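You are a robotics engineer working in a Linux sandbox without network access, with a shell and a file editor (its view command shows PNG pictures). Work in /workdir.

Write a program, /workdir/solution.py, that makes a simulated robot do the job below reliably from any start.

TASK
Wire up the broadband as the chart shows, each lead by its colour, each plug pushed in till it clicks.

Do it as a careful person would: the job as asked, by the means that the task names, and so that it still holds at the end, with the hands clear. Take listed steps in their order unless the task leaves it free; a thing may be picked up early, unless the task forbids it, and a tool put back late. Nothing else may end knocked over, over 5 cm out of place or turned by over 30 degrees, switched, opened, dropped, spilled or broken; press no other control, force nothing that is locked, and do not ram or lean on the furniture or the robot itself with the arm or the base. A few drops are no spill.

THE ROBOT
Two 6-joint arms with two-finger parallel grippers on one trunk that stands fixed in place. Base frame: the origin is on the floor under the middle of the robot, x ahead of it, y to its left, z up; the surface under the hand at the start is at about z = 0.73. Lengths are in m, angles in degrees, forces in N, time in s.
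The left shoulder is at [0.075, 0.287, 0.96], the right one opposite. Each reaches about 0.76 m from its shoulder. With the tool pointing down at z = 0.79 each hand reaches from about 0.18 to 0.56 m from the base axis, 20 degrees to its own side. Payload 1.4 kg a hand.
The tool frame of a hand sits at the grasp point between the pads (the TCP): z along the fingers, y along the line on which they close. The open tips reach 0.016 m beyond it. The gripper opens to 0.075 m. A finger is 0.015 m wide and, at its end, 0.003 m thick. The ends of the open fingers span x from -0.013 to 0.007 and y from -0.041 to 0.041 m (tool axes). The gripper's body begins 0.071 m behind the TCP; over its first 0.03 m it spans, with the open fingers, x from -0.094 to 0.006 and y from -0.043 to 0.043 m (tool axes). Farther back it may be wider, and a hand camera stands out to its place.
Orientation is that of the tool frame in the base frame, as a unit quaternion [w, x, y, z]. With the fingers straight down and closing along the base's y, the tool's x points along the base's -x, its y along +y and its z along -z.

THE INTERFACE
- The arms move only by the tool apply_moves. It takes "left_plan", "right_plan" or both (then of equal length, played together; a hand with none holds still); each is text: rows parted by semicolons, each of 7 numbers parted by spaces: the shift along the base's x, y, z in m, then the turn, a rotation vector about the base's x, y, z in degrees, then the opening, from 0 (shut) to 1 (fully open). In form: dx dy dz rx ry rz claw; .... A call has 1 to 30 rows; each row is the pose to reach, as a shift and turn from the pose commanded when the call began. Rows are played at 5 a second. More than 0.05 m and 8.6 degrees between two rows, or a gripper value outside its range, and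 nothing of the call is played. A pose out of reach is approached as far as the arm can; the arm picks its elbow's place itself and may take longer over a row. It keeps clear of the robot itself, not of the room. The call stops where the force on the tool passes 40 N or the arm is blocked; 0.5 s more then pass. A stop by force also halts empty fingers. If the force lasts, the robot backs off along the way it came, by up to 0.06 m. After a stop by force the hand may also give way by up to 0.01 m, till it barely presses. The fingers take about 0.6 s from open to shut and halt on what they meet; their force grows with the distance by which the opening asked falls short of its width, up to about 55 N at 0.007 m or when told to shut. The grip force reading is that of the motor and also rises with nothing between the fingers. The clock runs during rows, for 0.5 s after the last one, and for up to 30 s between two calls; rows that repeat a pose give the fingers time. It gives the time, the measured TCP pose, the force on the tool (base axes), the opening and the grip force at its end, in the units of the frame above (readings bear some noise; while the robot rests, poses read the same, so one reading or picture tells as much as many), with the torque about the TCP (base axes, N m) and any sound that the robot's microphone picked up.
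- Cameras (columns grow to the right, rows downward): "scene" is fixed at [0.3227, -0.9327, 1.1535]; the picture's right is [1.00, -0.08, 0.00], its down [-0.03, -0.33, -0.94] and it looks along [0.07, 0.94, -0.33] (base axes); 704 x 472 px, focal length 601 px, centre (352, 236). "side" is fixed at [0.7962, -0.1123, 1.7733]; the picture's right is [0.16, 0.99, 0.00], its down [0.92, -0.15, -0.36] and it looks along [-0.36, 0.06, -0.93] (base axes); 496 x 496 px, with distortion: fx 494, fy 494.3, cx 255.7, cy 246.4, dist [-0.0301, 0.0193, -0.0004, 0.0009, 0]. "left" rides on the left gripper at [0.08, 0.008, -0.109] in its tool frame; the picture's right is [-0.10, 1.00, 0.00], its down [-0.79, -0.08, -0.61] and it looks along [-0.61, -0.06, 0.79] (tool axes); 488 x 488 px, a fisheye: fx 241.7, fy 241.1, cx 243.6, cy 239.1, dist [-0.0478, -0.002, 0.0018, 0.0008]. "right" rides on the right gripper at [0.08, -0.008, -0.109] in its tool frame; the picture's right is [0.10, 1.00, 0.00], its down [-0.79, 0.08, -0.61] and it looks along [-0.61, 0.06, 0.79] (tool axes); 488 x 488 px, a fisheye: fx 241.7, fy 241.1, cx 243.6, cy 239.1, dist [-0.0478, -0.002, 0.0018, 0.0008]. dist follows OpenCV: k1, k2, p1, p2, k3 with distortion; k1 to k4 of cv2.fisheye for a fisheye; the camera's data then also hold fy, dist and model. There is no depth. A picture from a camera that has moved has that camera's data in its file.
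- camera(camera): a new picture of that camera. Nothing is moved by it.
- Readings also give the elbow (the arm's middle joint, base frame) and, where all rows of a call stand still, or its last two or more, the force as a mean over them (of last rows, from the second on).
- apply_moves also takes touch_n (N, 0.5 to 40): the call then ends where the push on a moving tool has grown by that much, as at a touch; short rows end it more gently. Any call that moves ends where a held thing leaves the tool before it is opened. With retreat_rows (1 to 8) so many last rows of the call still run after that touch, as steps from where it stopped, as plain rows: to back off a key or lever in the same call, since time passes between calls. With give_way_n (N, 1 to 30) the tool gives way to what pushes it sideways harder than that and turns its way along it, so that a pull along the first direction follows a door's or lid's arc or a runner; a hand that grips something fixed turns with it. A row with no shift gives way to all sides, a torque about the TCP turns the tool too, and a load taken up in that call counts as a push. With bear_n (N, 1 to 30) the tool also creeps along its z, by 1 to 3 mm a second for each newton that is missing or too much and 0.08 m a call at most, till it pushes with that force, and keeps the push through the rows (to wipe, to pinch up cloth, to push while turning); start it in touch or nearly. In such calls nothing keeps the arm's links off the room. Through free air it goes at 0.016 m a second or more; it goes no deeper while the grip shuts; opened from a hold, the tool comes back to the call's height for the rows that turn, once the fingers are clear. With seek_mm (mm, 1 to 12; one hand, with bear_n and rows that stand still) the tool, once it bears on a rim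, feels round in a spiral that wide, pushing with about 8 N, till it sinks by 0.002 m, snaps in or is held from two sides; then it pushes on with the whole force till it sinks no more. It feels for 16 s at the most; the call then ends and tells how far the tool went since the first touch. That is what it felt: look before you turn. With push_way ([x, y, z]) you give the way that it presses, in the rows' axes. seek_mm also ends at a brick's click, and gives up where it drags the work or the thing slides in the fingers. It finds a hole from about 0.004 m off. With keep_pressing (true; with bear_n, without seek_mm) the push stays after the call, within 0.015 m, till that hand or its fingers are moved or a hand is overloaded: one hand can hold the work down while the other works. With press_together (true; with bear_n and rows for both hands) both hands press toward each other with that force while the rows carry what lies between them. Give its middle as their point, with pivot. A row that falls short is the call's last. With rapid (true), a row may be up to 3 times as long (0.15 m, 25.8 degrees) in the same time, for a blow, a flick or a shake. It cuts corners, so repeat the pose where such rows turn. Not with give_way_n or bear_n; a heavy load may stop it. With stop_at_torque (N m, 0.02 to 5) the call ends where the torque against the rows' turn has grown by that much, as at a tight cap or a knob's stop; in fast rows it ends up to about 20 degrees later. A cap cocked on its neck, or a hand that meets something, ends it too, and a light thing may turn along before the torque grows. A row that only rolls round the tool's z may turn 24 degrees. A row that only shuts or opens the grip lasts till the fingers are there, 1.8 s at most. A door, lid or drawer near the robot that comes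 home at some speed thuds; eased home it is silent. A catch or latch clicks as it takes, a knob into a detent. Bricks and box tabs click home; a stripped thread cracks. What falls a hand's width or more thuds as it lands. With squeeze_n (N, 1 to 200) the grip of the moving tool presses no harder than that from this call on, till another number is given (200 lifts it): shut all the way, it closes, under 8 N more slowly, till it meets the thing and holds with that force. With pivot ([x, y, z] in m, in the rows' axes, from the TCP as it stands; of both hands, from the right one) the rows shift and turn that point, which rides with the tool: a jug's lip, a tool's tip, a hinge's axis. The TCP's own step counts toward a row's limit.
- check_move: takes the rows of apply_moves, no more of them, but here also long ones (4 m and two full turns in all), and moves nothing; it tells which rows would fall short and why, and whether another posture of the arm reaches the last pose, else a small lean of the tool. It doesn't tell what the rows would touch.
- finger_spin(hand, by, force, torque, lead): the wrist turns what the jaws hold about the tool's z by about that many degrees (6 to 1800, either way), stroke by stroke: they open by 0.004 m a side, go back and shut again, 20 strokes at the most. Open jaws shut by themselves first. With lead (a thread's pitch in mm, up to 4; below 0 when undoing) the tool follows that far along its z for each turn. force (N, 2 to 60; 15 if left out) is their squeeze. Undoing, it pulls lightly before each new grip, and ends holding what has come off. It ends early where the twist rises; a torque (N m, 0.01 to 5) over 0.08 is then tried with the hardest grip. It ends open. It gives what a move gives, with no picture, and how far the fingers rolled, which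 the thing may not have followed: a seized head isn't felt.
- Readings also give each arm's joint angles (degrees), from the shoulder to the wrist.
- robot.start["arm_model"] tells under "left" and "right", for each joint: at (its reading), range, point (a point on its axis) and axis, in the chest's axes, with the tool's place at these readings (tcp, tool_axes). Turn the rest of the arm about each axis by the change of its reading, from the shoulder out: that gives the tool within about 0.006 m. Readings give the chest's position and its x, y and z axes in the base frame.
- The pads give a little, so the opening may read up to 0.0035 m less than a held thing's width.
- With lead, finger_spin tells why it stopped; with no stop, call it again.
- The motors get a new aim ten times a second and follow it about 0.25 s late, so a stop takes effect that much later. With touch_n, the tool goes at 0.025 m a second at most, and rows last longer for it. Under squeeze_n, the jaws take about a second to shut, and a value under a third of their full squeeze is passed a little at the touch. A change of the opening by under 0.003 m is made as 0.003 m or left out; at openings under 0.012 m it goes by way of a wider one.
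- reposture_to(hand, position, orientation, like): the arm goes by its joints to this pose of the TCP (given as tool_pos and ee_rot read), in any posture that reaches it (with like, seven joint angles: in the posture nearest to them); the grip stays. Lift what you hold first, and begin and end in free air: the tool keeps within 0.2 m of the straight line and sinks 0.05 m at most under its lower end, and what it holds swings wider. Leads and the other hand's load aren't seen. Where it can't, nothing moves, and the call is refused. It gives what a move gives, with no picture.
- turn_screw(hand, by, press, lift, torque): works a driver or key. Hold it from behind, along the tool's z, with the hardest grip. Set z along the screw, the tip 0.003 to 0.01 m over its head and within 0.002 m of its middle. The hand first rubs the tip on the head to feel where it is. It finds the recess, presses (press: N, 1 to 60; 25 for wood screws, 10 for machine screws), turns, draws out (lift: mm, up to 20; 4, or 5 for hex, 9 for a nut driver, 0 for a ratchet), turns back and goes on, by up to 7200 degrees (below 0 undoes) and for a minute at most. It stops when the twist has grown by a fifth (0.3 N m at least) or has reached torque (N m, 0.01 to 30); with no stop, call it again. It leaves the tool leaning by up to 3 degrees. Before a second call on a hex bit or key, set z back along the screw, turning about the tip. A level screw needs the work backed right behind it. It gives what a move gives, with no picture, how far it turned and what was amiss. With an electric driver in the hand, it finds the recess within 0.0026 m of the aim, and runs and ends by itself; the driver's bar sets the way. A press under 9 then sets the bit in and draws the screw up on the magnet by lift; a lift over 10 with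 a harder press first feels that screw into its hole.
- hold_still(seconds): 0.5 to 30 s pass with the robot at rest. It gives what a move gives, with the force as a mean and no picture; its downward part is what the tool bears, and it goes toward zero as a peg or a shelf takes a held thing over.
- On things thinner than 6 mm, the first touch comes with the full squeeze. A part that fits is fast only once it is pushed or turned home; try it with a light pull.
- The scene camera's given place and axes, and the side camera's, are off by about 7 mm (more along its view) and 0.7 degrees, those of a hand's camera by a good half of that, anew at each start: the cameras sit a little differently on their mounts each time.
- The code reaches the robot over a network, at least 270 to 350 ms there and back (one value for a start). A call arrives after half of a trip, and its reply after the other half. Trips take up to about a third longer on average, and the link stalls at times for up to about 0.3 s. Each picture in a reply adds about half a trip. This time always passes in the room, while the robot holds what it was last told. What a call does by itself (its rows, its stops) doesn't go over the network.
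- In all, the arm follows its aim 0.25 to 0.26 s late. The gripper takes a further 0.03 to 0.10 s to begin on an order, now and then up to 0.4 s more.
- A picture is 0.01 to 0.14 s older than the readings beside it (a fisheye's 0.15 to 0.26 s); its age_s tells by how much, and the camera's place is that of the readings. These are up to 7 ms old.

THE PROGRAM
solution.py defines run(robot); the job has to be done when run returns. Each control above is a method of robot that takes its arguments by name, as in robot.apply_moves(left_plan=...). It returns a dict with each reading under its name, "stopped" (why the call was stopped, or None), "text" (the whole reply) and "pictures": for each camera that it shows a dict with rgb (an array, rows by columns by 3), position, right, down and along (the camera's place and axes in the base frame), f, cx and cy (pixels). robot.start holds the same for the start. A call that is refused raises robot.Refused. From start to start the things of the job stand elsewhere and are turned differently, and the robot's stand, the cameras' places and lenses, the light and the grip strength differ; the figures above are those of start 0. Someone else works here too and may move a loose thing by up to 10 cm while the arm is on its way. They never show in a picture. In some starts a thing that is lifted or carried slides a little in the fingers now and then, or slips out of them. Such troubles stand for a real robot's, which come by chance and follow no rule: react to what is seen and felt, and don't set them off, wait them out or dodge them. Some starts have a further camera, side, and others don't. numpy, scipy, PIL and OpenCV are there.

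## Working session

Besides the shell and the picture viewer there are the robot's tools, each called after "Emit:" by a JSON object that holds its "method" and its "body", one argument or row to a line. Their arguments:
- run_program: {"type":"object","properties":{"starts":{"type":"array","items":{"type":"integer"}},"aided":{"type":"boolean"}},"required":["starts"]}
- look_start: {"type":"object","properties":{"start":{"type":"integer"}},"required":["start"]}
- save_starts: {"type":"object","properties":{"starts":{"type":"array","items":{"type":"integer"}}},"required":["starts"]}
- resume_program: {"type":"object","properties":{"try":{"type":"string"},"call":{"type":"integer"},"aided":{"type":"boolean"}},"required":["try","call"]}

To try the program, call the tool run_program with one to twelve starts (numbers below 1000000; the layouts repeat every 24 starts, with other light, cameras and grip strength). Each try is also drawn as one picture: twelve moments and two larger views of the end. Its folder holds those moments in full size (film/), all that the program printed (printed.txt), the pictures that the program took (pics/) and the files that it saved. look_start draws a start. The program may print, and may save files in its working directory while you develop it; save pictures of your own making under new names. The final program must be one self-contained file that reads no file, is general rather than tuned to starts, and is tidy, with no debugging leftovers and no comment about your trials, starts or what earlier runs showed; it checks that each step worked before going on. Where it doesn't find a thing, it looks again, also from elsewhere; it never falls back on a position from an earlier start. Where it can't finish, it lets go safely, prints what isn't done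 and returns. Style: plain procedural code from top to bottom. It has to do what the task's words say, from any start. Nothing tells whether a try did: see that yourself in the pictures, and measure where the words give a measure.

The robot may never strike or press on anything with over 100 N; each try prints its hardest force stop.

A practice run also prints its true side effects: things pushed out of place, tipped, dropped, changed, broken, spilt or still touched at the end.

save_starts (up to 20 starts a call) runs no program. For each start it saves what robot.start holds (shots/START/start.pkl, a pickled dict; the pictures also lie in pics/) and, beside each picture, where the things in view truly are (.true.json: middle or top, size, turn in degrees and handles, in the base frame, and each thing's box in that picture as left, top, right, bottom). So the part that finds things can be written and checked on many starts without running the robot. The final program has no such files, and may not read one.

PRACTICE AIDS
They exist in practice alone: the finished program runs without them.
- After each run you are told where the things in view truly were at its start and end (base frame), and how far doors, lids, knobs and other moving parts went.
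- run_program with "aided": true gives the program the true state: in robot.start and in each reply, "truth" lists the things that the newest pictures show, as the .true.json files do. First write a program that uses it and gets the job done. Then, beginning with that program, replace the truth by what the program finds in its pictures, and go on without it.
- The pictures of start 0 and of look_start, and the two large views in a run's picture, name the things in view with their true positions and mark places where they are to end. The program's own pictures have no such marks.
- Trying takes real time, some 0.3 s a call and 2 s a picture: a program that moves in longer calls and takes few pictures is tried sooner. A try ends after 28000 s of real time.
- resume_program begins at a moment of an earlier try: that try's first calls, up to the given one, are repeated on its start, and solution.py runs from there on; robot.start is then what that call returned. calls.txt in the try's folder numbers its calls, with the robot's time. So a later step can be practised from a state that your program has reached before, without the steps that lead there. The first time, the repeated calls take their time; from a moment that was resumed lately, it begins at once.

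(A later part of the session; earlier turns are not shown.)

```bash
cd /workdir; cat src/70_order.py src/80_work.py | head -420
```

```text
# ---------------------------------------------------------------- the order of the work

def socket_pose(socket):
    """The pose of a plug that is home in the socket."""
    return pose((BOXES[socket[0]][0] - SEAT, *SOCKETS[socket][1:]))


def cord_between(plug, other):
    """The likely line of a cord, seen from above, from one of its plugs to the other."""
    part = np.linspace(0, 1, 21)[:, None]
    for reach in range(10, 300, 10):
        line = ((1 - part) ** 2 * ((1 + 2 * part) * boot_of(plug) - 3 * part * reach * plug[:2, 0])
                + part ** 2 * ((3 - 2 * part) * boot_of(other) - 3 * (1 - part) * reach * other[:2, 0]))
        if np.linalg.norm(np.diff(line, axis=0), axis=1).sum() > CORD:
            break
    return np.r_[[plug[:2, 3]], line, [other[:2, 3]]]


def towed(plug, other):
    """Where a lying plug comes to rest when its lead's other plug is taken to the given pose."""
    span = boot_of(plug) - boot_of(other)
    excess = np.linalg.norm(span) - CORD_SPAN
    if excess <= 0:
        return plug
    turn = (np.degrees(np.arctan2(span[1], span[0])) - heading_of(plug) + 180) % 360 - 180
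    return nudged(plug, np.r_[-excess * unit(span), 0, 0, 0, turn * min(excess / 80, 0.8)], np.r_[boot_of(plug), 0])


def distance_to(line, point):
    legs = np.diff(line, axis=0)
    part = np.clip(((point - line[:-1]) * legs).sum(1) / ((legs * legs).sum(1) + 1e-9), 0, 1)
    return np.linalg.norm(line[:-1] + part[:, None] * legs - point, axis=1).min()


def crossed_legs(line, other):
    """Which legs of the other line the line crosses."""
    def left_of(a, b):
        legs, to = np.diff(a, axis=0)[:, None], b[None] - a[:-1, None]
        return legs[..., 0] * to[..., 1] > legs[..., 1] * to[..., 0]

    return (np.diff(left_of(line, other), axis=1) & np.diff(left_of(other, line), axis=1).T).any(0)


def hindrance(plug, own_cord, socket, cord, moved):
    """How much another cord is in a plug's way: by lying at it, or over its cord so that the two would hook.
    Moved tells for each end of that cord whether it has been laid anew, and so lies on top."""
    doubt = 22 if any(moved) else 8
    on_top = np.where(np.repeat(moved, (len(cord) - 1) // 2), 1.0, 0.25)
    way = np.array([middle_of(plug)[:2], boot_of(socket_pose(socket)) + [10, 0]])
    costs = []
    for offset in np.array([[0, 0], [1, 0], [-1, 0], [0, 1], [0, -1]]) * doubt:
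        over = (crossed_legs(own_cord, cord + offset) * on_top).max()
        hooks = crossed_legs(way, cord + offset).sum() % 2 or crossed_legs(way, cord + offset).any() * 0.3
        costs.append(4 * np.exp(-(distance_to(cord + offset, way[0]) / 24) ** 2) + over * (1.2 * hooks + (0.3 if all(moved) else 0.7)))
    return np.mean(costs)


def first_choices(job, seated):
    """For each lying plug, the cost of the best order that begins with it: cords that lie over plugs, hook and drag."""
    plugs = job.plugs

    @functools.cache
    def lead(socket, home, mate_home):
        ends = []
        for end, done, mate_done in ((socket, home, mate_home), (MATE[socket], mate_home, home)):
            place = socket_pose(end) if done or end not in plugs else plugs[end]
            ends.append(towed(place, socket_pose(MATE[end])) if mate_done and not done and MATE[end] not in seated else place)
        return *ends, cord_between(*ends)

    @functools.cache
    def between(socket, mate_home, other, moved):
        plug, _, own_cord = lead(socket, False, mate_home)
        return hindrance(plug, own_cord[:15 if mate_home else 20], socket, lead(other, *moved)[2], moved)

    @functools.cache
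    def first_end(socket):
        goal, mate, _ = lead(socket, True, False)
        gap = (goal[1, 3] - mate[1, 3]) * np.sign(plugs[socket][1, 3] - mate[1, 3])
        return np.linalg.norm(boot_of(mate) - boot_of(lead(socket, False, False)[1])) / 50 + 5 * np.clip((50 - gap) / 70, 0, 1)

    @functools.cache
    def choices(done):
        costs = {}
        for socket in sorted(set(plugs) - done):
            cost = job.setbacks[socket] * 0.6 ** (len(done) - len(seated)) + (0 if MATE[socket] in done else first_end(socket))
            for colour, (a, b) in CHART.items():
                if colour != COLOUR[socket]:
                    cost += between(socket, MATE[socket] in done, a, (a in done, b in done))
                    if not {a, b} <= done and not {a, b} & (done - seated):
                        cost += max((3 * np.exp(-max(arc, 0) / 250) for arc, other in job.covers.get(socket, []) if other == colour), default=0)
            later = choices(done | {socket})
            costs[socket] = cost + min((value + 0.15 * (SOCKETS[other][1] * SOCKETS[socket][1] < 0) for other, value in later.items()), default=0)
        return costs

    return choices(frozenset(seated))


# ---------------------------------------------------------------- reach and room

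def grasp_pose(plug, pitch, yaw=0):
    """The tool astride a plug's body, with its fingertips level with the plug's underside if that lies flat."""
    lowest = 7 * abs(np.sin(np.radians(pitch))) + FINGER_TIP * np.cos(np.radians(pitch))
    tool = pose(middle_of(plug), (0, 0, heading_of(plug) + yaw)) @ pose((-min(8.5, pitch / 3), 0, 0)) @ tilted(pitch)
    return at_height(tool, lowest)


def at_height(tool, level):
    return pose((0, 0, level - tool[2, 3])) @ tool


def finger_points(width):
    """Points on the outer sides of the fingers, in the tool's frame."""
    return np.array([[7 + part * (0.65 * z - 24), side * (width / 2 + thickness + part * (min(thickness, 4) - thickness)), z]
                     for z, thickness in zip((14, *FINGER_HEIGHTS[1:]), FINGER_THICKNESS[0]) for part in (0, 0.33, 0.67, 1) for side in (1, -1)])


def room_for(rig, hand, tool, width, site=None):
    """The joints' margin at a pose of the tool; below zero also where the hand would meet something fixed
    or, with a site given, come down on a cord that hangs from a socket."""
    fingers = finger_points(width)
    balls = np.r_[np.c_[fingers, np.ones(len(fingers))], HAND_BALLS]
    middles, radii = carry(tool, balls[:, :3]), balls[:, 3]
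    plugs = [np.repeat(socket_pose(socket)[:3, 3], 2) + [-BODY - BOOT, 0, -9, 9, -9, 9] for socket in rig.seated]
    boxes = np.array([box[:6] for box in BOXES.values()] + plugs).reshape(-1, 1, 3, 2)
    gaps = np.linalg.norm(middles - np.clip(middles, boxes[..., 0], boxes[..., 1]), axis=2).min(0)
    stand = (carry(board_pose(rig.errors), middles)[:, 0] - radii < STAND_FRONT) & (middles[:, 2] - radii < STAND_TOP)
    if (gaps < radii).any() or (middles[:, 1] + radii > LEFT_BOUND).any() or stand.any() or (middles[:, 2] < radii - 3).any():
        return -1
    if site:
        low = middles[(middles[:, 2] < 48) & (radii == 1)]
        if map_values(site.table, site.air, on_map(site.table['eye'], low * [1, 1, 0] + [0, 0, 35])[None]).min() < 2:
            return -1
    return reading_for(rig, hand, tool)[1]


def plan_grasp(rig, plug, opening, goal, pitches, site=None, yaw=0):
    """A hand and a pitch with which a lying plug can be taken and brought to the goal; None if there is none."""
    fallback = None
    for pitch in pitches:
        tool, margins = grasp_pose(plug, pitch, yaw), {}
        for hand in SIDE:
            margin = room_for(rig, hand, tool, opening, site)
            margins[hand] = margin if margin < 3 else min(margin, room_for(rig, hand, goal @ inverse(plug) @ tool, 15))
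        hand = max(SIDE, key=lambda hand: margins[hand] + 10 * (hand == rig.active and margins[hand] > 8))
        if margins[hand] > 8:
            return hand, pitch
        if margins[hand] > 3 and not fallback:
            fallback = hand, pitch
    return fallback


def rise(rig, hand, level=CRUISE):
    tool = tool_now(rig, hand)
    if tool[2, 3] < level - 15:
        move(rig, hand, at_height(tool, level), pace=20)
    tool = tool_now(rig, hand)
    if tool[0, 3] > 30 and tool[2, 3] < 170:
        move(rig, hand, pose((-25 - tool[0, 3], 0, 0)) @ tool)


def ahead_of_base(rig, x):
    return x - board_pose(rig.errors)[0, 3]


def park(rig, hand):
    rise(rig, hand, 150)
    move(rig, hand, pose((ahead_of_base(rig, 350), 370 * SIDE[hand], 220)) @ tilted(15), pace=48)


def take_turn(rig, hand):
    """Gives the room over the table to this hand."""
    if rig.active not in (None, hand):
        park(rig, rig.active)
    rig.active = hand


def look_from(rig, hand, tool, opening):
    """Takes a hand to a pose well over the table and looks."""
    take_turn(rig, hand)
    rise(rig, hand)
    rig.openings[hand] = opening
    move(rig, hand, tool, pace=45)
    return look(rig, hand)


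# ---------------------------------------------------------------- finding the plugs

def apart(plug, other):
    return np.linalg.norm((middle_of(plug) - middle_of(other))[:2])


def sightings(rig, tables, colour):
    """The plugs of one colour on the maps, but for those that are home: score, pose, fits by kind and map."""
    found = []
    for table in tables:
        seated = [on_map(table['eye'], plug_line(socket_pose(socket))) for socket in CHART[colour] if socket in rig.seated]
        for plug, fits in find_plugs(table, colour):
            place = middle_of(plug)[:2]
            if place[1] < LEFT_BOUND and all(distance_to(line, place) > 14 for line in seated):
                found.append((max(fits.values()) - abs(place[1] - table['eye'][1]) / 3000, plug, fits, table))
    return found


def should_show(table, plug):
    points = middle_of(plug)[:2] + np.array([[[0, 0], [-25, 0], [0, 25], [0, -25]]])
    return map_values(table, table['seen'], points).min() > 0.9


def mismatch(job, socket, plug, fits):
    """How ill a lying plug suits a socket: by its kind if the lead's plugs differ, else by its side."""
    kind = SOCKETS[socket][0]
    if kind == SOCKETS[MATE[socket]][0]:
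        return (plug[1, 3] - SOCKETS[socket][1]) ** 2
    return -fits.get(kind, 0) - (socket in job.plugs and apart(plug, job.plugs[socket]) < 15)


def note_plugs(rig, job, tables):
    """Brings the places of the lying plugs, and what lies on them, up to date; gives the sockets whose plugs show."""
    shown = set()
    for colour in dict.fromkeys(COLOUR[socket] for socket in SOCKETS if socket not in rig.seated):
        sockets, found = [socket for socket in CHART[colour] if socket not in rig.seated], []
        known = [(0.2 if any(should_show(table, job.plugs[socket]) for table in tables) else 0.6, job.plugs[socket], {}, None)
                 for socket in sockets if socket in job.plugs]
        for _, plug, fits, table in sorted(sightings(rig, tables, colour) + known, key=lambda seen: -seen[0]):
            if len(found) < len(sockets) and all(apart(plug, other) > 15 for other, _, _ in found):
                found.append((plug, fits, table))
        chosen = min(itertools.permutations(sockets, len(found)),
                     key=lambda order: sum(mismatch(job, socket, *seen[:2]) for socket, seen in zip(order, found)))
        for socket in sockets:
            job.plugs.pop(socket, None)
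        for socket, (plug, _, table) in zip(chosen, found):
            job.plugs[socket] = lying(SOCKETS[socket][0], *middle_of(plug)[:2], heading_of(plug))
            if table:
                job.plugs[socket], cord = with_cord(table, colour, job.plugs[socket])
                job.covers[socket] = covers_of(table, colour, job.plugs[socket], cord)
                shown.add(socket)
    return shown


def mate_of(rig, job, socket):
    """The pose of the plug at the lead's other end, if that is known."""
    return socket_pose(MATE[socket]) if MATE[socket] in rig.seated else job.plugs.get(MATE[socket])


def guess_plug(rig, job, socket, tables):
    """Notes a plug that doesn't show at the end of its cord, or forgets it if that doesn't show either."""
    mate, last, guesses = mate_of(rig, job, socket), job.plugs.pop(socket, None), []
    for table in tables:
        for x, y, heading in cord_ends(table, COLOUR[socket]):
            plug = pose((x, y, PLUG_LEVEL), (0, 0, heading)) @ pose((BODY + BOOT, 0, 0))
            from_mate = 100 if mate is None else distance_to(np.minimum(on_map(table['eye'], plug_line(mate)), [0, np.inf]), np.array([x, y]))
            at_rim = not should_show(table, plug) and middle_of(plug)[0] < -30
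            if from_mate > 50 and y < LEFT_BOUND - 20:
                guesses.append((300 * at_rim + (-from_mate if last is None else apart(plug, last)), plug))
    if guesses:
        job.plugs[socket] = min(guesses, key=lambda guess: guess[0])[1]


def survey(rig, job):
    """Looks the whole table over, each time from somewhat other places."""
    ahead, aside = SURVEYS[job.surveys % len(SURVEYS)]
    job.surveys += 1
    tables = []
    for hand in sorted(SIDE, key=lambda hand: hand != rig.active):
        for y in SIDE[hand] * (np.array([100, 330]) + aside):
            view = look_from(rig, hand, pose((ahead_of_base(rig, ahead), y, 175)) @ tilted(13), FULL_OPENING)
            tables.append(table_map(view, [-170, y], [180, 210], 1.0))
    for socket in sorted(set(SOCKETS) - note_plugs(rig, job, tables) - rig.seated):
        guess_plug(rig, job, socket, tables)


def inspect(rig, job, socket):
    """Looks down on a socket's plug and notes all that lie there; gives the map and whether that plug shows."""
    for _ in range(3):
        expected = job.plugs[socket]
        x, y, _ = middle_of(expected)
        hand, _ = plan_grasp(rig, expected, 25, socket_pose(socket), PITCHES) or ('left' if y > 0 else 'right', None)
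        x, y = max(x, ahead_of_base(rig, 270)), min(y, LEFT_BOUND - 70)
        tools = [pose((min(x + ahead, -10), y, 130)) @ tilted(pitch) for ahead, pitch in INSPECTIONS]
        view = look_from(rig, hand, next((tool for tool in tools if room_for(rig, hand, tool, 50) > 13), tools[-1]), FULL_OPENING)
        table = table_map(view, [x - 20, y], [180, 200], 0.8)
        shown = socket in note_plugs(rig, job, [table])
        if not shown:
            guess_plug(rig, job, socket, [table])
        if socket not in job.plugs or apart(job.plugs[socket], expected) < 40:
            break
    return table, shown


# ---------------------------------------------------------------- taking and shifting a plug

def holds(rig, hand, width):
    return abs(read_width(rig, hand) + PAD_GIVE - width) < 0.8


def set_astride(rig, hand, tool):
    """Comes down to a pose of the tool, always the same way so that the joints' friction stays the same, and grips.
    Stays open where something holds the hand up on the way."""
    for height, slack in ((25, 10), (9, 5)):
        move(rig, hand, pose((0, 0, height)) @ tool, pace=20)
        if tool_now(rig, hand)[2, 3] > tool[2, 3] + height + slack:
            return False
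    move(rig, hand, pose((0, 0, -1.5)) @ tool, pace=4)
    set_grip(rig, hand, 0)
    return True


def seat_in_hand(rig, hand, plug):
    """The pose in the tool's frame of a plug that has just been gripped with the fingertips on the table."""
    tool = tool_now(rig, hand)
    tool[2, 3] -= np.clip(carry(tool, [[7, 0, FINGER_TIP], [-8, 0, FINGER_TIP]])[:, 2].min() - TIP_REST, -3, 1)
    held = inverse(tool) @ plug
    pitch = np.degrees(np.arctan2(-tool[:2, 2] @ unit(tool[:2, 0]), -tool[2, 2]))
    return pose((held[0, 3], 0, held[2, 3])) @ inverse(tilted(pitch))


def let_go(rig, hand):
    """Opens and goes up. Off the table the fingers open wider on the way, so that nothing stays hanging on them."""
    if rig.openings[hand] == 0:
        set_grip(rig, hand, read_width(rig, hand) + 13)
    tool = tool_now(rig, hand)
    if tool[2, 3] < 35:
        move(rig, hand, pose((0, 0, 18)) @ tool, pace=15)
        rig.openings[hand] = 40
    move(rig, hand, at_height(pose((-15 * (tool[2, 3] > 35), 0, 0)) @ tool, max(CRUISE, tool[2, 3])), pace=15)


def lay_down(rig, hand, tool):
    """Lowers the held plug till the tool has this pose, and lets go."""
    rise(rig, hand)
    move(rig, hand, at_height(tool, CRUISE), pace=25)
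    for height, pace in ((12, 15), (1, 5)):
        move(rig, hand, pose((0, 0, height)) @ tool, pace)
    let_go(rig, hand)


def steps_round(lengths):
    return [pose((length * np.cos(way), length * np.sin(way), 0)) for length in lengths for way in np.radians(range(0, 360, 30))]


def strain(rig, job, socket, place, arc=0):
    """How far a lead would have to drag its other end if the point so far behind this socket's plug were at a place."""
    mate = mate_of(rig, job, socket)
    return 0 if mate is None else max(np.linalg.norm(place - boot_of(mate)) + 0.8 * arc - CORD_SPAN, 0)


def room_along(site, layer, hold, step, width):
    """The least distance on the way of fingers that grip at a place and make a step."""
    parts = np.linspace(0, 1, int(np.linalg.norm(step[:3, 3]) / 4) + 2)[1:, None, None]
    points = carry(hold, [[-BODY / 2, across * width / 2, 0] for across in (-1, 0, 1)]) + parts * step[:3, 3]
    return map_values(site.table, layer, points).min()


def hook_on(job, socket, site):
    """How far behind a plug a lead lies on its cord that it would hook on its way and that is too far off to stay hooked."""
    own, hooks = [SOCKETS[end][1] for end in CHART[COLOUR[socket]]], []
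    way = drawn_on(site.table, [middle_of(site.plug)[:2], boot_of(socket_pose(socket))], 6)
    for arc, colour in job.covers.get(socket, []):
        other = [SOCKETS[end][1] for end in CHART[colour]]
        if arc < 170 and max(min(own) - max(other), min(other) - max(own)) > 80 and (way & site.masks[colour]).any():
            hooks.append(max(arc, 1))
    return max(hooks, default=0)


def way_out(rig, job, socket, hand, tool, site):
    """The shift along the table that takes a gripped plug out from under other cords before it is lifted."""
    plug, (width, _, nose, *_) = job.plugs[socket], PLUGS[SOCKETS[socket][0]]

    def worth(step):
        return (min(room_about(site, site.room, step @ plug, -BODY, nose, width), 9) - np.linalg.norm(step[:3, 3]) / 12
                - strain(rig, job, socket, boot_of(step @ plug)) / 5 - 6 * (room_along(site, site.room, plug, step, width + 6) < 2))

    return next(step for step in sorted([np.eye(4)] + steps_round((15, 28, 42)), key=lambda step: -worth(step))
                if not step[:3, 3].any() or room_for(rig, hand, step @ tool, width, site) > 1)


def grips_for(rig, site, kind, least_arc):
    """Places to grip a plug or its cord: pose, thickness, height of the fingertips, how far behind the boot, and a cost."""
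    plug, width = site.plug, PLUGS[kind][0]
    grips = [(plug, width, 0, 0, 0), (plug, width, 5.5, 0, 2), (plug @ pose((-24, 0, 0)), 7, 0, 0, 2), (plug @ pose((17, 0, 0)), width, 0, 0, 3)]
    grips += [(lying(kind, *site.cord[index]), CORD_WIDTH, 0, 5 * index, 3 + index / 4) for index in range(3, len(site.cord), 2)]
    return [(hold, thickness, lift, arc, cost) for hold, thickness, lift, arc, cost in grips if arc >= least_arc
            and any(plan_grasp(rig, hold, thickness + PLAYS[1] + 2, hold, STEEP_PITCHES, site, yaw) for yaw in (0, 180))]


def shifts(rig, job, socket, site, least_arc):
    """Ways to shift a plug along the table, the best first: where to grip, how thick it is there, how high to keep the
    fingertips, where to take that place, and where the plug then lies. With a least arc it is pulled out that far by its cord."""
    plug, kind, options = site.plug, SOCKETS[socket][0], []
    width, _, nose, *_ = PLUGS[kind]
    on_top = all(arc > 110 for arc, _ in job.covers.get(socket, []))
    for hold, thickness, lift, arc, cost in grips_for(rig, site, kind, least_arc):
        free = room_about(site, site.high_room if lift else site.room, hold, -BODY / 2 - 9, -BODY / 2 + 9, thickness + PLAYS[1] + 8)
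        covered = lift and room_about(site, site.room, plug, -BODY, 0, width - 4) < 1
        cost += 25 * (free < 1 or covered) - min(free, 6) / 2 + sum(15 for miss in job.misses if apart(hold, miss) < 12)
        height, hindrances = (22, site.air) if on_top and not arc else (min(4 + arc / 8, 12), site.high_room)
        for step in steps_round((25, 45, 70, 100, 140)[:4 + bool(arc)]):
            goal, length = step @ hold, np.linalg.norm(step[:3, 3])
            if not arc:
                turn = np.clip(np.clip(heading_of(hold), -25, 25) - heading_of(hold), -90, 90)
                goal = lying(kind, *middle_of(goal)[:2], heading_of(hold) + turn)
                spot = goal @ inverse(hold) @ plug
                pull = strain(rig, job, socket, boot_of(spot))
            elif step[:2, 3] @ hold[:2, 0] < -0.4 * length and apart(plug, goal) > arc + 35:
                spot = trailing(kind, middle_of(goal) + (arc + 25) * unit(middle_of(plug) - middle_of(goal)), middle_of(goal))
                pull = strain(rig, job, socket, middle_of(goal)[:2], arc)
            else:
                continue
            crossing = room_along(site, hindrances, hold, step, thickness + 6) < 2
            gain = min(room_about(site, site.room, spot, -BODY - 4, nose, width + PLAYS[1] + 8), 14)
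            short = max(least_arc + 50 - apart(plug, spot), 0) * bool(least_arc) + 30 * (not should_show(site.table, spot))
            short += max(middle_of(spot)[0] + 70, TABLE_EDGE + 60 - middle_of(spot)[0], 0)
            worth = 1.5 * gain - 20 * (gain < 1) - abs(length - 25 * job.visits[socket]) / 15 - (6 if arc else 14) * crossing - pull / 3 - short / 4 - cost
            options.append((worth, hold, thickness, lift, pose((0, 0, height)) @ goal, spot))
    return [option[1:] for option in sorted(options, key=lambda option: -option[0])]


def plan_shift(rig, socket, site, options):
```

```bash
cd /workdir; cat src/70_order.py src/80_work.py | tail -n +420
```

```text
def plan_shift(rig, socket, site, options):
    """The first of the ways to shift a plug that a hand can go; if possible one to where the plug can then be taken,
    best of all even if its cord turns it back."""
    kind = SOCKETS[socket][0]

    def workable(plug):
        return plan_grasp(rig, plug, PLUGS[kind][0] + PLAYS[1], socket_pose(socket), (36, 45), site)

    best = (option for option in options[:40] if workable(option[4]) and workable(trailing(kind, middle_of(option[4]), site.cord[:10][-1])))
    good = (option for option in options[:150] if workable(option[4]))
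    for hold, thickness, lift, goal, spot in itertools.chain(best, good, options[:400]):
        for yaw in (0, 180):
            plan = plan_grasp(rig, hold, thickness + PLAYS[1] + 2, goal, STEEP_PITCHES, site, yaw)
            if plan:
                tool = pose((0, 0, lift)) @ grasp_pose(hold, plan[1], yaw)
                return plan[0], hold, thickness + PLAYS[1] + 2, tool, goal @ inverse(hold) @ tool, spot
    return None


def shift_plug(rig, job, socket, site, least_arc):
    """Shifts a plug that is covered, hemmed in or out of reach to where it can be taken; gives how that ended."""
    plan = plan_shift(rig, socket, site, shifts(rig, job, socket, site, least_arc))
    if not plan:
        return 'out of reach'
    hand, hold, opening, tool, goal, spot = plan
    look_from(rig, hand, at_height(tool, CRUISE), opening)
    gripped = set_astride(rig, hand, tool) and read_width(rig, hand) > 0.8
    if gripped:
        move(rig, hand, at_height(tool, goal[2, 3]))
        move(rig, hand, goal, pace=10)
        move(rig, hand, at_height(goal, tool[2, 3] + 2), pace=8)
        job.plugs[socket], job.covers[socket] = spot, []
    else:
        job.misses.append(hold)
    let_go(rig, hand)
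    return 'shifted' if gripped else 'not gripped'


# ---------------------------------------------------------------- pushing home

def press(rig, hand, socket, step, force, wiggle=0):
    """Moves the held plug by the step, pushes it straight ahead (below zero: pulls) with up to the force and eases off.
    With a wiggle (N m) it rocks the plug all round meanwhile, which frees one that is wedged. The joints are springs,
    so each is led beyond its place by just what its share of the load bends it. Gives whether a click was heard."""
    model, angles = rig.models[hand], np.array(rig.reading[hand + '_joint angles'])[JOINTS]
    tool, axes = tool_now(rig, hand), board_pose(rig.errors)[:3, :3]
    slopes = arm_pose(model, angles + offsets_of(rig.errors, hand))[1]
    lever = axes @ (socket_pose(socket)[:3, 3] - tool[:3, 3])
    per_newton = np.sign(force) * (np.degrees(slopes[:3]).T @ axes[:, 0] + slopes[3:].T @ np.cross(lever, axes[:, 0])) / 1000
    here, start, top = reading_for(rig, hand, tool)[0], arm_pose(model, angles)[0], abs(force)
    ahead, aside = (difference(reading_for(rig, hand, pose(part * np.array(step)) @ tool)[0], here)[:3] for part in ([1, 0, 0], [0, 1, 1]))
    rising = np.r_[0, 0, 0.5, 1, 2, 3, np.arange(4.5, top, 2.5), top]
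    if wiggle:
        rising = np.r_[np.linspace(0, 0.65, 6), np.linspace(0.7, 1, 14)] * top
    rows = []
    for row, push in enumerate(np.r_[rising, np.arange(top - 3.7, 0, -3.7), 0, 0]):
        rocking = wiggle * (5 < row < len(rising)) * axes @ [0, np.cos(row), np.sin(row)]
        bends = np.degrees((push * per_newton + slopes[3:].T @ rocking) / STIFFNESS)
        rows.append(difference(pose(aside + ahead * min((row + 1) / 10, 1)) @ arm_pose(model, angles + bends)[0], start))
    stopped = play(rig, hand, rows)
    text = rig.reading['text']
    if stopped:
        play(rig, hand, np.zeros((5, 6)))
        text += '\n' + rig.reading['text']
    return any(line.startswith('heard') and ('snap' in line or 'click' in line) for line in text.splitlines())


def nose_at(rig, hand, socket, held):
    """Where the held plug's tip is, from the middle of the socket's mouth."""
    return carry(inverse(socket_pose(socket)) @ tool_now(rig, hand) @ held, [PLUGS[SOCKETS[socket][0]][2] - SEAT, 0, 0])


def press_home(rig, hand, socket, held, step):
    """Pushes the held plug in by the step, then harder and with a wiggle while its nose is in the mouth; gives whether it clicked."""
    if press(rig, hand, socket, step, PUSH):
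        return True
    for wiggle in WIGGLES:
        if press(rig, hand, socket, [0, 0, 0], HARD_PUSH, wiggle):
            return True
        if nose_at(rig, hand, socket, held)[0] < 2 or not holds(rig, hand, PLUGS[SOCKETS[socket][0]][0]):
            break
    return False


def push_home(rig, hand, socket, held):
    """Brings the held plug before its socket, aims and pushes; again a little off the aim if it misses the mouth.
    Gives 'clicked', 'wedged' if it goes neither in nor out, or 'no click'."""
    kind, home = SOCKETS[socket][0], socket_pose(socket)
    width, _, nose, *_ = PLUGS[kind]

    def tool_at(gap, up=0, dip=0):
        return home @ pose((SEAT - nose - gap, 0, up), (0, dip, 0)) @ inverse(held)

    far = next((gap for gap in (35, 50, 65, 80) if room_for(rig, hand, at_height(tool_at(gap, 0, 20), CRUISE), width) > 0), 95)
    over = at_height(tool_at(far, 0, 20), CRUISE)
    for x in sorted({min(over[0, 3], -40), over[0, 3]}):
        if move(rig, hand, pose((x - over[0, 3], 0, 0)) @ over, pace=25):
            return 'no click'
    gripped = held
    for attempt, up in enumerate(AIMS):
        if move(rig, hand, tool_at(far, -3, 20), pace=15) or not holds(rig, hand, width):
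            return 'no click'
        view = look(rig, hand)
        tool = tool_now(rig, hand)
        fitted, score = fit_held(view, kind, tool @ gripped, 0.4 if attempt else 0.8)
        change = inverse(tool @ gripped) @ fitted
        slipped = score > 4 and (attempt or abs(carry(change, [nose, 0, 0])[2]) > 1.6 or abs(turn_of(change)[1]) > 3.5)
        held = gripped @ change if slipped else gripped
        if room_for(rig, hand, tool_at(SEAT - nose), width) < 0:
            return 'no click'
        for gap in (16, 10, 6, 3.5):
            if move(rig, hand, tool_at(gap, up), pace=15):
                return 'no click'
            if gap < 16:
                look(rig, hand)
                miss = nose_at(rig, hand, socket, held) - [0, 0, up]
                if gap < 10 and np.linalg.norm(miss[1:]) < 0.9:
                    break
        if miss[0] < -12 or np.linalg.norm(miss[1:]) > 5:
            continue
        if press_home(rig, hand, socket, held, [nose - SEAT, 0, 0] - miss):
            return 'clicked'
        depth = nose_at(rig, hand, socket, held)[0]
        if depth > 2:
            press(rig, hand, socket, [-depth - 5, 0, 0], PULL, WIGGLES[0])
            if nose_at(rig, hand, socket, held)[0] > 2:
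                return 'wedged'
        if depth > nose - 3.5 and attempt:
            break
    move(rig, hand, tool_at(35), pace=15)
    return 'no click'


def stands_out(view, socket):
    """How far out of its socket a plug seems to stand, and how plainly it shows."""
    steps = np.outer(np.arange(-9, 3.1, 0.25), [1, 0, 0])
    plug, score = fit_from_behind(view, SOCKETS[socket][0], socket_pose(socket), steps, 0.2)
    return socket_pose(socket)[0, 3] - plug[0, 3], score


def is_home(rig, job, socket, clicked=True):
    """Looks at a socket from where its plug was pushed in. Unless that has clicked and is plainly home, it is
    gripped anew and pressed."""
    hand, tool = job.pushed[socket]
    width = PLUGS[SOCKETS[socket][0]][0]
    for tries_left in (2, 1, 0):
        out, plainness = stands_out(look_from(rig, hand, at_height(pose((-15, 0, 0)) @ tool, CRUISE), width + PLAYS[0]), socket)
        if clicked and out < 3 and plainness > 2.3 or not tries_left:
            return out < (4.5 if clicked else 2)
        out *= plainness > 3.7
        grip = pose((-out, 0, 0)) @ tool
        there = set_astride(rig, hand, pose((0, 0, 1.5)) @ grip) and holds(rig, hand, width)
        home = there and press_home(rig, hand, socket, inverse(tool) @ socket_pose(socket), [out, 0, 0])
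        let_go(rig, hand)
        if home or not there:
            return home


# ---------------------------------------------------------------- the job

def take_plug(rig, job, socket, hand, pitch, opening):
    """Looks once more whether a plug still lies where it lay, and grips it; gives the tool's pose or what went wrong."""
    plug, kind, colour, mate = job.plugs[socket], SOCKETS[socket][0], COLOUR[socket], MATE[socket]
    view = look_from(rig, hand, at_height(grasp_pose(plug, pitch), CRUISE), opening)
    score, fresh = refit_plug(table_map(view, middle_of(plug), [80, 80], 0.7), colour, kind, plug, 22)
    if score < LEAST_FIT[colour] - 0.1 and job.visits[socket] % 2:
        return 'moved'
    offset = (middle_of(fresh) - middle_of(plug)) * (score > 0.55)
    plug = job.plugs[socket] = fresh if np.linalg.norm(offset) > 5 else pose(offset / 2) @ plug
    if set_astride(rig, hand, grasp_pose(plug, pitch)) and holds(rig, hand, PLUGS[kind][0]):
        return 'gripped'
    mistaken = mate in job.plugs and holds(rig, hand, PLUGS[SOCKETS[mate][0]][0])
    if mistaken:
        job.plugs[socket], job.plugs[mate] = job.plugs[mate], plug
    let_go(rig, hand)
    return 'mistaken' if mistaken else 'not gripped'


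def wire(rig, job, socket, table, shown):
    """One try at bringing a socket's plug home, or first to where it can be taken; gives how it ended."""
    plug, width, mate = job.plugs[socket], PLUGS[SOCKETS[socket][0]][0], MATE[socket]
    site = site_of(table, socket, job.plugs, rig.seated)
    job.visits[socket] += 1
    if not shown or on_board(carry(plug, [PLUGS[SOCKETS[socket][0]][2] + 2, 0, 0])):
        return 'shifted' if shift_plug(rig, job, socket, site, 40) == 'shifted' else 'lost'
    plays = [play for play in PLAYS if room_about(site, site.room, plug, -BODY + 1, -5, width + play + 8) > 1]
    for opening in width + np.array(plays or PLAYS[1:]):
        plan = plan_grasp(rig, plug, opening, socket_pose(socket), PITCHES, site)
        if plan:
            break
    hook = hook_on(job, socket, site) * (job.visits[socket] < 4)
    if not plan or (not plays or hook) and job.visits[socket] % 4:
        outcome = shift_plug(rig, job, socket, site, hook and hook + 15)
        if not plan or outcome != 'out of reach':
            return outcome
    hand, pitch = plan
    outcome = take_plug(rig, job, socket, hand, pitch, opening)
    if outcome != 'gripped':
        return outcome
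    plug = job.plugs[socket]
    tool, held = grasp_pose(plug, pitch), seat_in_hand(rig, hand, plug)
    step = way_out(rig, job, socket, hand, tool, site)
    if step[:3, 3].any():
        move(rig, hand, pose((0, 0, 4)) @ step @ tool, pace=10)
    job.plugs[socket] = step @ plug
    rise(rig, hand)
    outcome = push_home(rig, hand, socket, held)
    if outcome == 'no click' and read_width(rig, hand) > 3:
        lay_down(rig, hand, step @ tool)
        return 'no click'
    job.pushed[socket] = hand, socket_pose(socket) @ inverse(held)
    let_go(rig, hand)
    del job.plugs[socket]
    if not is_home(rig, job, socket, outcome == 'clicked'):
        return 'lost'
    rig.seated.add(socket)
    if mate in job.plugs:
        job.plugs[mate] = towed(job.plugs[mate], socket_pose(socket))
    return 'home'


def work(rig, job):
    """Wires plug after plug, always the one that is best done next by the latest look, and checks them all at the end."""
    outcome = None
    for _ in range(ROUNDS):
        if len(rig.seated) == len(SOCKETS):
            for socket in sorted(SOCKETS, key=lambda socket: (job.pushed[socket][0] != rig.active, SOCKETS[socket][1])):
                if not is_home(rig, job, socket):
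                    rig.seated.remove(socket)
        if len(rig.seated) == len(SOCKETS):
            return
        if outcome == 'lost' or not job.plugs:
            if job.surveys == 3 * len(SURVEYS):
                return
            survey(rig, job)
        costs = first_choices(job, rig.seated)
        if not costs:
            continue
        socket = min(costs, key=costs.get)
        table, shown = inspect(rig, job, socket)
        costs = first_choices(job, rig.seated)
        if socket not in costs:
            outcome = 'lost'
        elif costs[socket] > min(costs.values()) + 1 and outcome != 'put off':
            outcome = 'put off'
        else:
            outcome = wire(rig, job, socket, table, shown)
        job.setbacks[socket] += 2 * (outcome in ('lost', 'no click', 'not gripped', 'out of reach') or not shown)


def run(robot):
    rig = new_rig(robot)
    job = SimpleNamespace(plugs={}, covers={}, pushed={}, misses=[], setbacks=collections.Counter(), visits=collections.Counter(), surveys=0)
    try:
        found = []
        for hand in ('right', 'left'):
            take_turn(rig, hand)
            found.append(calibrate(rig, hand))
        if any(found):
            work(rig, job)
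        else:
            print('The board with the devices was not found.')
    except robot.Refused as refusal:
        print('The robot refused a call:', refusal)
        tool = tool_now(rig, rig.active)
        if rig.openings[rig.active] == 0 and tool[0, 3] < -70:
            move(rig, rig.active, at_height(tool, 18), pace=10)
        let_go(rig, rig.active)
    park(rig, rig.active)
    for device, label in SOCKETS:
        if (device, label) not in rig.seated:
            print('Not done: the %s lead is not plugged in at %s %s.' % (COLOUR[device, label], device, label))
```

```bash
cd /workdir; cat src/02_board.py src/03_font.py src/10_geom.py src/20_hand.py src/40_arm.py
```

```text
# The board and its devices as rounded boxes: x from, x to, y from, y to, z from, z to, edge radius.
BOXES = {
    'board': (-2.2, 197.5, -405, 405, 0, 12, 0),
    'TELEPHONE': (0, 119, 262.5, 377.5, 12.4, 74, 5.5),
    'ROUTER': (0, 129.3, 49.8, 240.2, 12.4, 74, 5.5),
    'FIBRE': (102, 191.6, -87, 22.2, 12.2, 74, 3.6),
    'DRIVE': (0, 129.3, -232.4, -118.3, 12.2, 74, 4.2),
    'BACKUP': (0, 126.3, -377.2, -263, 12.8, 74, 3.6),
}
DARK_DEVICES = ('TELEPHONE', 'ROUTER', 'DRIVE')
# Sockets by device and label: kind and y. All are at one height.
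SOCKETS = {
    ('TELEPHONE', 'LINE'): ('RJ45', 320, 46),
    ('ROUTER', 'PHONE'): ('RJ45', 203, 46),
    ('ROUTER', 'WAN'): ('RJ45', 145, 46),
    ('ROUTER', 'LAN'): ('RJ45', 87, 46),
    ('FIBRE', 'LAN'): ('RJ45', -5.3, 46),
    ('FIBRE', 'POWER'): ('barrel', -59.3, 46),
    ('DRIVE', 'LAN'): ('RJ45', -147.2, 46),
    ('DRIVE', 'USB'): ('USB-C', -203.2, 46),
    ('BACKUP', '12 V'): ('barrel', -292, 46),
    ('BACKUP', 'USB'): ('USB-A', -348, 46),
}
HOLES = {'RJ45': (12.9, 8.9), 'barrel': (6.7, 6.7), 'USB-C': (9.4, 3.4), 'USB-A': (13.3, 5.9)}
# Printed words: device, face, text, y, z on a front or x on a top, and type size.
PRINT = [(d, 'front', t, y+0.2, 63.4, {'LINE':11.45,'LAN':11.45,'POWER':10.9}.get(t,11.1)) for (d, t), (k, y, z) in SOCKETS.items()] + [
    (d, 'top', t, y+0.2, BOXES[d][0] + 11.3, {'PHONE': 11.4, 'POWER': 10.7,'USB':13.5,'12 V':13.6}.get(t, 14.1)) for (d, t), (k, y, z) in SOCKETS.items()] + [
    ('TELEPHONE', 'top', 'TELEPHONE', 320.2, 35.6, 11.45), ('ROUTER', 'top', 'ROUTER', 145.1, 35.6, 16.85), ('FIBRE', 'top', 'FIBRE', -31.7, 137.6, 20.8),
    ('DRIVE', 'top', 'DRIVE', -175.1, 35.6, 21.05), ('BACKUP', 'top', 'BACKUP', -319.9, 35.6, 16.2)]

# Plugs, in their own frame (x ahead, the origin in the body's front face): the body's width and height,
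# then the nose's length, width and height.
PLUGS = {'RJ45': (15, 13, 12, 11.7, 7.7), 'barrel': (12, 12, 9.5, 5.5, 5.5),
         'USB-A': (16, 10, 8, 12.1, 4.7), 'USB-C': (13, 9, 6.5, 8.2, 2.4)}
BODY, BOOT = 27.5, 11
# The chart: each lead's colour and its two sockets.
CHART = {
    'red': (('TELEPHONE', 'LINE'), ('ROUTER', 'PHONE')),
    'yellow': (('ROUTER', 'WAN'), ('FIBRE', 'LAN')),
    'blue': (('ROUTER', 'LAN'), ('DRIVE', 'LAN')),
    'black': (('FIBRE', 'POWER'), ('BACKUP', '12 V')),
    'white': (('DRIVE', 'USB'), ('BACKUP', 'USB')),
}
COLOUR = {socket: colour for colour, ends in CHART.items() for socket in ends}
MATE = {socket: mate for a, b in CHART.values() for socket, mate in ((a, b), (b, a))}
SEAT = 0.8
CORD, CORD_SPAN = 385, 290
# Letters as an advance and pen strokes (x y x y ...), in hundredths of the type size.
LETTERS = {
    ' ': (28,),
    '1': (56, '12 52 30 63 30 6', '12 5 47 5'),
    '2': (56, '11 52 17 61 28 64 39 61 44 51 40 40 15 18 10 6 46 6'),
    'A': (72, '10 6 36 63 62 6', '20 23 52 23'),
    'B': (72, '42 36 52 39 56 49 54 59 43 63 14 63 14 6 44 6 56 9 61 20 57 31 42 36 14 36'),
    'C': (72, '61 53 52 62 39 64 20 57 11 35 20 12 39 5 53 8 62 17'),
    'D': (72, '14 6 14 63 36 63 54 56 61 35 54 13 37 6 14 6'),
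    'E': (67, '56 63 14 63 14 6 57 6', '14 35 52 35'),
    'F': (61, '52 63 14 63 14 6', '14 32 50 32'),
    'H': (72, '14 6 14 63', '58 6 58 63', '14 35 58 35'),
    'I': (28, '14 63 14 6'),
    'K': (72, '14 6 14 63', '60 63 16 26', '32 37 62 6'),
    'L': (61, '14 63 14 6 52 6'),
    'N': (72, '14 6 14 63 58 6 58 63'),
    'O': (78, '39 64 59 57 67 35 59 12 39 5 19 12 11 35 19 57 39 64'),
    'P': (67, '14 6 14 63 42 63 53 58 56 47 52 35 41 30 14 30'),
    'R': (72, '14 6 14 63 45 63 56 58 59 48 55 37 44 32 14 32', '42 30 60 6'),
    'S': (67, '54 53 46 63 33 64 19 61 13 50 20 40 48 30 56 19 49 7 33 4 17 8 10 18'),
    'T': (61, '7 63 54 63', '30 63 30 6'),
    'U': (72, '13 63 13 26 19 10 36 5 53 10 59 26 59 63'),
    'V': (67, '8 63 33 6 59 63'),
    'W': (94, '8 63 26 6 47 62 68 6 86 63'),
}


# ---------------------------------------------------------------- geometry and pictures

def pose(position=(0, 0, 0), turn=(0, 0, 0)):
    """Pose from a position and a rotation vector."""
    out = np.eye(4)
    out[:3, :3] = cv2.Rodrigues(np.radians(np.array(turn, float)))[0]
    out[:3, 3] = position
    return out


def turn_of(frame):
    return Rotation.from_matrix(frame[:3, :3]).as_rotvec(degrees=True)


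def inverse(frame):
    return np.linalg.inv(frame)


def carry(frame, points):
    return np.asarray(points, float) @ frame[:3, :3].T + frame[:3, 3]


def unit(vectors):
    return vectors / (np.linalg.norm(vectors, axis=-1, keepdims=True) + 1e-12)


def nudged(frame, step, pivot=None):
    """The frame shifted by step[:3] and turned by step[3:] about the pivot (its own origin if none is given)."""
    pivot = frame[:3, 3] if pivot is None else pivot
    return pose(pivot + step[:3], step[3:]) @ pose(-pivot) @ frame


def lens(picture, points):
    """Pixels of points given in a fisheye camera's own frame."""
    x, y, z = points[..., 0], points[..., 1], points[..., 2]
    radius = np.sqrt(x * x + y * y) + 1e-9
    angle = np.minimum(np.arctan2(radius, z), 1.5)
    k, square = [float(v) for v in picture['dist']], angle * angle
    scale = angle * (1 + square * (k[0] + square * (k[1] + square * (k[2] + square * k[3])))) / radius
    return np.stack([picture['f'] * scale * x + picture['cx'], picture['fy'] * scale * y + picture['cy']], -1)


def project(picture, camera, points):
    return lens(picture, (np.asarray(points, float) - camera[:3, 3]) @ camera[:3, :3])


def rays(picture, pixels):
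    """Unit rays, in the camera's own frame, through the pixels."""
    x = (pixels[..., 0] - picture['cx']) / picture['f']
    y = (pixels[..., 1] - picture['cy']) / picture['fy']
    radius = np.hypot(x, y) + 1e-9
    k, angle = picture['dist'], radius
    for _ in range(6):
        square = angle * angle
        angle = radius / (1 + square * (k[0] + square * (k[1] + square * (k[2] + square * k[3]))))
    return np.stack([np.sin(angle) * x / radius, np.sin(angle) * y / radius, np.cos(angle)], -1)


def sample(image, pixels, how=cv2.INTER_LINEAR):
    """Image values at a two-dimensional array of pixels; zero outside the image."""
    return cv2.remap(image, pixels.astype(np.float32), None, how)


def blurred(image, sigma):
    return cv2.GaussianBlur(image, (0, 0), sigma)


def disc(radius):
    return cv2.getStructuringElement(cv2.MORPH_ELLIPSE, (2 * int(round(radius)) + 1,) * 2)


def prepared(picture):
    """The picture with the forms of it that the searches below work on."""
    rgb = picture['rgb'].astype(np.float32)
    rows, columns = np.indices(rgb.shape[:2])
    inside = np.hypot(columns - picture['cx'], rows - picture['cy']) < LENS_RADIUS
    log = np.log(blurred(rgb, 0.8) + 12)
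    tint = np.dstack([log.mean(2), log[..., 0] - log[..., 1], log[..., 1] - log[..., 2]])
    return dict(picture, colour=rgb, grey=rgb.mean(2), tint=tint, inside=inside)


def peak_offset(before, at, after):
    """Where the parabola through three neighbouring values has its top."""
    return np.clip(0.5 * (before - after) / np.minimum(before - 2 * at + after, -1e-9), -1, 1)


def find_edges(picture, camera, points, tangents, reach, image, signed):
    """Looks across each model edge for the strongest step; gives its pixel, the normal and the step's size."""
    pixels = project(picture, camera, points)
    along = unit(project(picture, camera, points + 0.1 * tangents) - pixels)
    normals = np.stack([along[:, 1], -along[:, 0]], 1)
    offsets = np.arange(-reach - 1, reach + 1.01, 0.25)
    lines = pixels[:, None] + normals[:, None] * offsets[:, None]
    profile = sum(sample(image, lines + side * along[:, None], cv2.INTER_CUBIC) for side in (-1, 0, 1)) / 3
    profile = profile.reshape(len(points), len(offsets), -1)
    level = np.sqrt(np.abs(profile[:, 8:] + profile[:, :-8]).mean(2) + 10)
    change = profile[:, 8:] - profile[:, :-8]
    if signed:
        step = change.mean(2) / level
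    else:
        step = np.sqrt(change.mean(2) ** 2 + 6 * change.var(2)) / level
    best, index = step.argmax(1), np.arange(len(points))
    inner = np.clip(best, 1, step.shape[1] - 2)
    offset = offsets[4:-4][inner] + 0.25 * peak_offset(*(step[index, inner + k] for k in (-1, 0, 1)))
    return pixels + normals * offset[:, None], normals, np.where(best == inner, step[index, inner], 0)


def solve(residuals, start, spread, softness, rounds=6):
    """Robust least squares, with a prior of the given spread about zero; also gives the covariance."""
    values, prior = np.array(start, float), np.diag(1 / np.square(np.array(spread, float)))
    for _ in range(rounds):
        errors = residuals(values)
        slopes = np.array([residuals(values + 0.01 * e) - errors for e in np.eye(len(values))]).T / 0.01
        weighted = slopes.T / (1 + (errors / softness) ** 2)
        information = weighted @ slopes + prior
        values = values - np.linalg.solve(information, weighted @ errors + prior @ values)
    return values, np.linalg.inv(information)


# ---------------------------------------------------------------- the hand in its own camera

def finger_outline(hand, width, side):
    """One finger's outer and inner outline, as its hand's camera sees them, in the tool frame."""
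    thickness, gap = FINGER_THICKNESS[side == SIDE[hand]], FINGER_GAP[side == SIDE[hand]]
    outer = np.array([[7.1, side * (width / 2 + t), z] for t, z in zip(thickness, FINGER_HEIGHTS)])
    inner = np.array([[x, side * (width / 2 + gap), z] for x, z in FINGER_FRONT])
    return outer, inner


def hand_edges(hand, width, mount):
    """Points and tangents on the outlines of the fingers and the wrist, the dark side to the tangent's right."""
    points, tangents = [], []
    for side in (1, -1):
        outer, inner = finger_outline(hand, width, side)
        for line, sense in [(outer, side)] + [(inner, -side)] * (width > 40):
            for a, b in zip(line[:-1], line[1:]):
                points += [a + part * (b - a) for part in (0.15, 0.38, 0.62, 0.85)]
                tangents += [unit(b - a) * sense] * 4
        points.append([7.0, side * (width / 2 + 0.8), FINGER_TIP])
        tangents.append([0, 1, 0])
        offset = mount[:2, 3] - [WRIST_X, 0.24 * SIDE[hand]]
        angle = np.arctan2(offset[1], offset[0]) + side * np.arccos(WRIST_RADIUS / np.linalg.norm(offset))
        for z in np.linspace(-100, -122, 6):
            points.append([*(mount[:2, 3] - offset + WRIST_RADIUS * np.array([np.cos(angle), np.sin(angle)])), z])
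            tangents.append([0, 0, -side])
    return np.array(points, float), np.array(tangents, float)


def fit_mount(hand, nominal, shots):
    """The camera's true pose in the tool frame from (picture, opening) pairs, and the share of edges that fit."""
    best = (nominal, 0.0)
    smooth = [blurred(picture['grey'], 0.7) for picture, _ in shots]
    for guess in [(0, 0, 0), (5, 0, 5), (-5, 0, -5), (5, 0, -5), (-5, 0, 5)]:
        step = np.array([*guess, 0, 0, 0], float)
        for reach in (14, 10, 6, 4, 2, 2):
            mount, found = nudged(nominal, step), []
            for (picture, width), image in zip(shots, smooth):
                points, tangents = hand_edges(hand, width, mount)
                pixels, normals, strength = find_edges(picture, mount, points, tangents, reach, image, True)
                keep = strength > 0.8
                found.append((points[keep], pixels[keep], normals[keep]))
            points, pixels, normals = (np.concatenate(part) for part in zip(*found))

            def misfit(values):
                return ((project(shots[0][0], nudged(nominal, values), points) - pixels) * normals).sum(1) / 0.5

            step, _ = solve(misfit, step, [4, 4, 4, 0.3, 0.3, 0.3], 0.4 * reach, 4)
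        share = np.sum(np.abs(misfit(step)) < 1) / sum(len(hand_edges(hand, w, mount)[0]) for _, w in shots)
        if share > best[1]:
            best = (nudged(nominal, step), share)
    return best


def hand_mask(picture, hand, mount, width):
    """Where the hand's own fingers and body hide the room."""
    mask = np.zeros(picture['grey'].shape, np.uint8)
    shapes = [HAND_BODY, HAND_WRIST]
    for side in (1, -1):
        outer, inner = finger_outline(hand, width, side)
        tip = [[x, side * (width / 2 + y), FINGER_TIP] for x in (7, -8) for y in (0, 2.5)]
        sections = [tip] + [[[x, y, z] for x in (a[0], -13 + 0.65 * (z - 10)) for y in (a[1], inner[0, 1])]
                            for a in [*outer, outer[-1] - [0, 0, 12]] for z in [a[2]]]
        shapes += [a + b for a, b in zip(sections[:-1], sections[1:])]
    for shape in shapes:
        corners = np.round(project(picture, mount, shape) * 16).astype(np.int32)
        cv2.fillConvexPoly(mask, cv2.convexHull(corners), 1, shift=4)
    return mask > 0



# ---------------------------------------------------------------- the arms' geometry

def difference(a, b):
    """The shift and turn that take pose b to pose a."""
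    return np.r_[a[:3, 3] - b[:3, 3], turn_of(a @ inverse(b))]


def arm_model(start, hand):
    """The arm's six joints and its tool in the base frame, at the start's readings."""
    model = start['arm_model'][hand]
    chest = pose(np.array(start['chest position']) * 1000)
    chest[:3, :3] = np.transpose(start['chest axes'])
    tool = pose(np.array(model['tcp']) * 1000, Rotation.from_matrix(np.transpose(model['tool_axes'])).as_rotvec(degrees=True))
    return {'at': np.array(model['at'])[JOINTS], 'range': np.array(model['range'])[JOINTS], 'tool': chest @ tool,
            'axes': unit(np.array(model['axis'])[JOINTS] @ chest[:3, :3].T),
            'points': carry(chest, np.array(model['point'])[JOINTS] * 1000)}


def arm_pose(model, angles):
    """The tool's pose at these joint angles, and how a degree of each joint shifts and turns it."""
    frame, axes, points = np.eye(4), [], []
    for axis, point, change in zip(model['axes'], model['points'], angles - model['at']):
        axes.append(frame[:3, :3] @ axis)
        points.append(carry(frame, point))
        frame = frame @ pose(point, axis * change) @ pose(-point)
    tool = frame @ model['tool']
    return tool, np.c_[np.radians(np.cross(axes, tool[:3, 3] - np.array(points))), axes].T


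def arm_angles(model, tool, offsets=0):
    """Joint angles for a pose of the tool, and how many degrees they keep from the limits (below zero: out of reach)."""
    angles = model['at'].copy()
    low, high = model['range'].T
    for _ in range(40):
        reached, slopes = arm_pose(model, angles + offsets)
        error = difference(tool, reached)
        if np.abs(error).max() < 0.01:
            return angles, min((angles - low).min(), (high - angles).min(), angles[2] - BENT_ELBOW)
        step = np.linalg.solve(slopes.T @ slopes + 0.002 * np.eye(6), slopes.T @ error)
        angles = np.clip(angles + step * min(1, 20 / np.abs(step).max()), low - 15, high + 15)
    return angles, -15


def tilted(pitch, yaw=0):
    """The tool with its fingers pointing down and, by the pitch, ahead; they close across the heading."""
    return pose(turn=(0, 0, yaw)) @ pose(turn=(0, 180 - pitch, 0))
```

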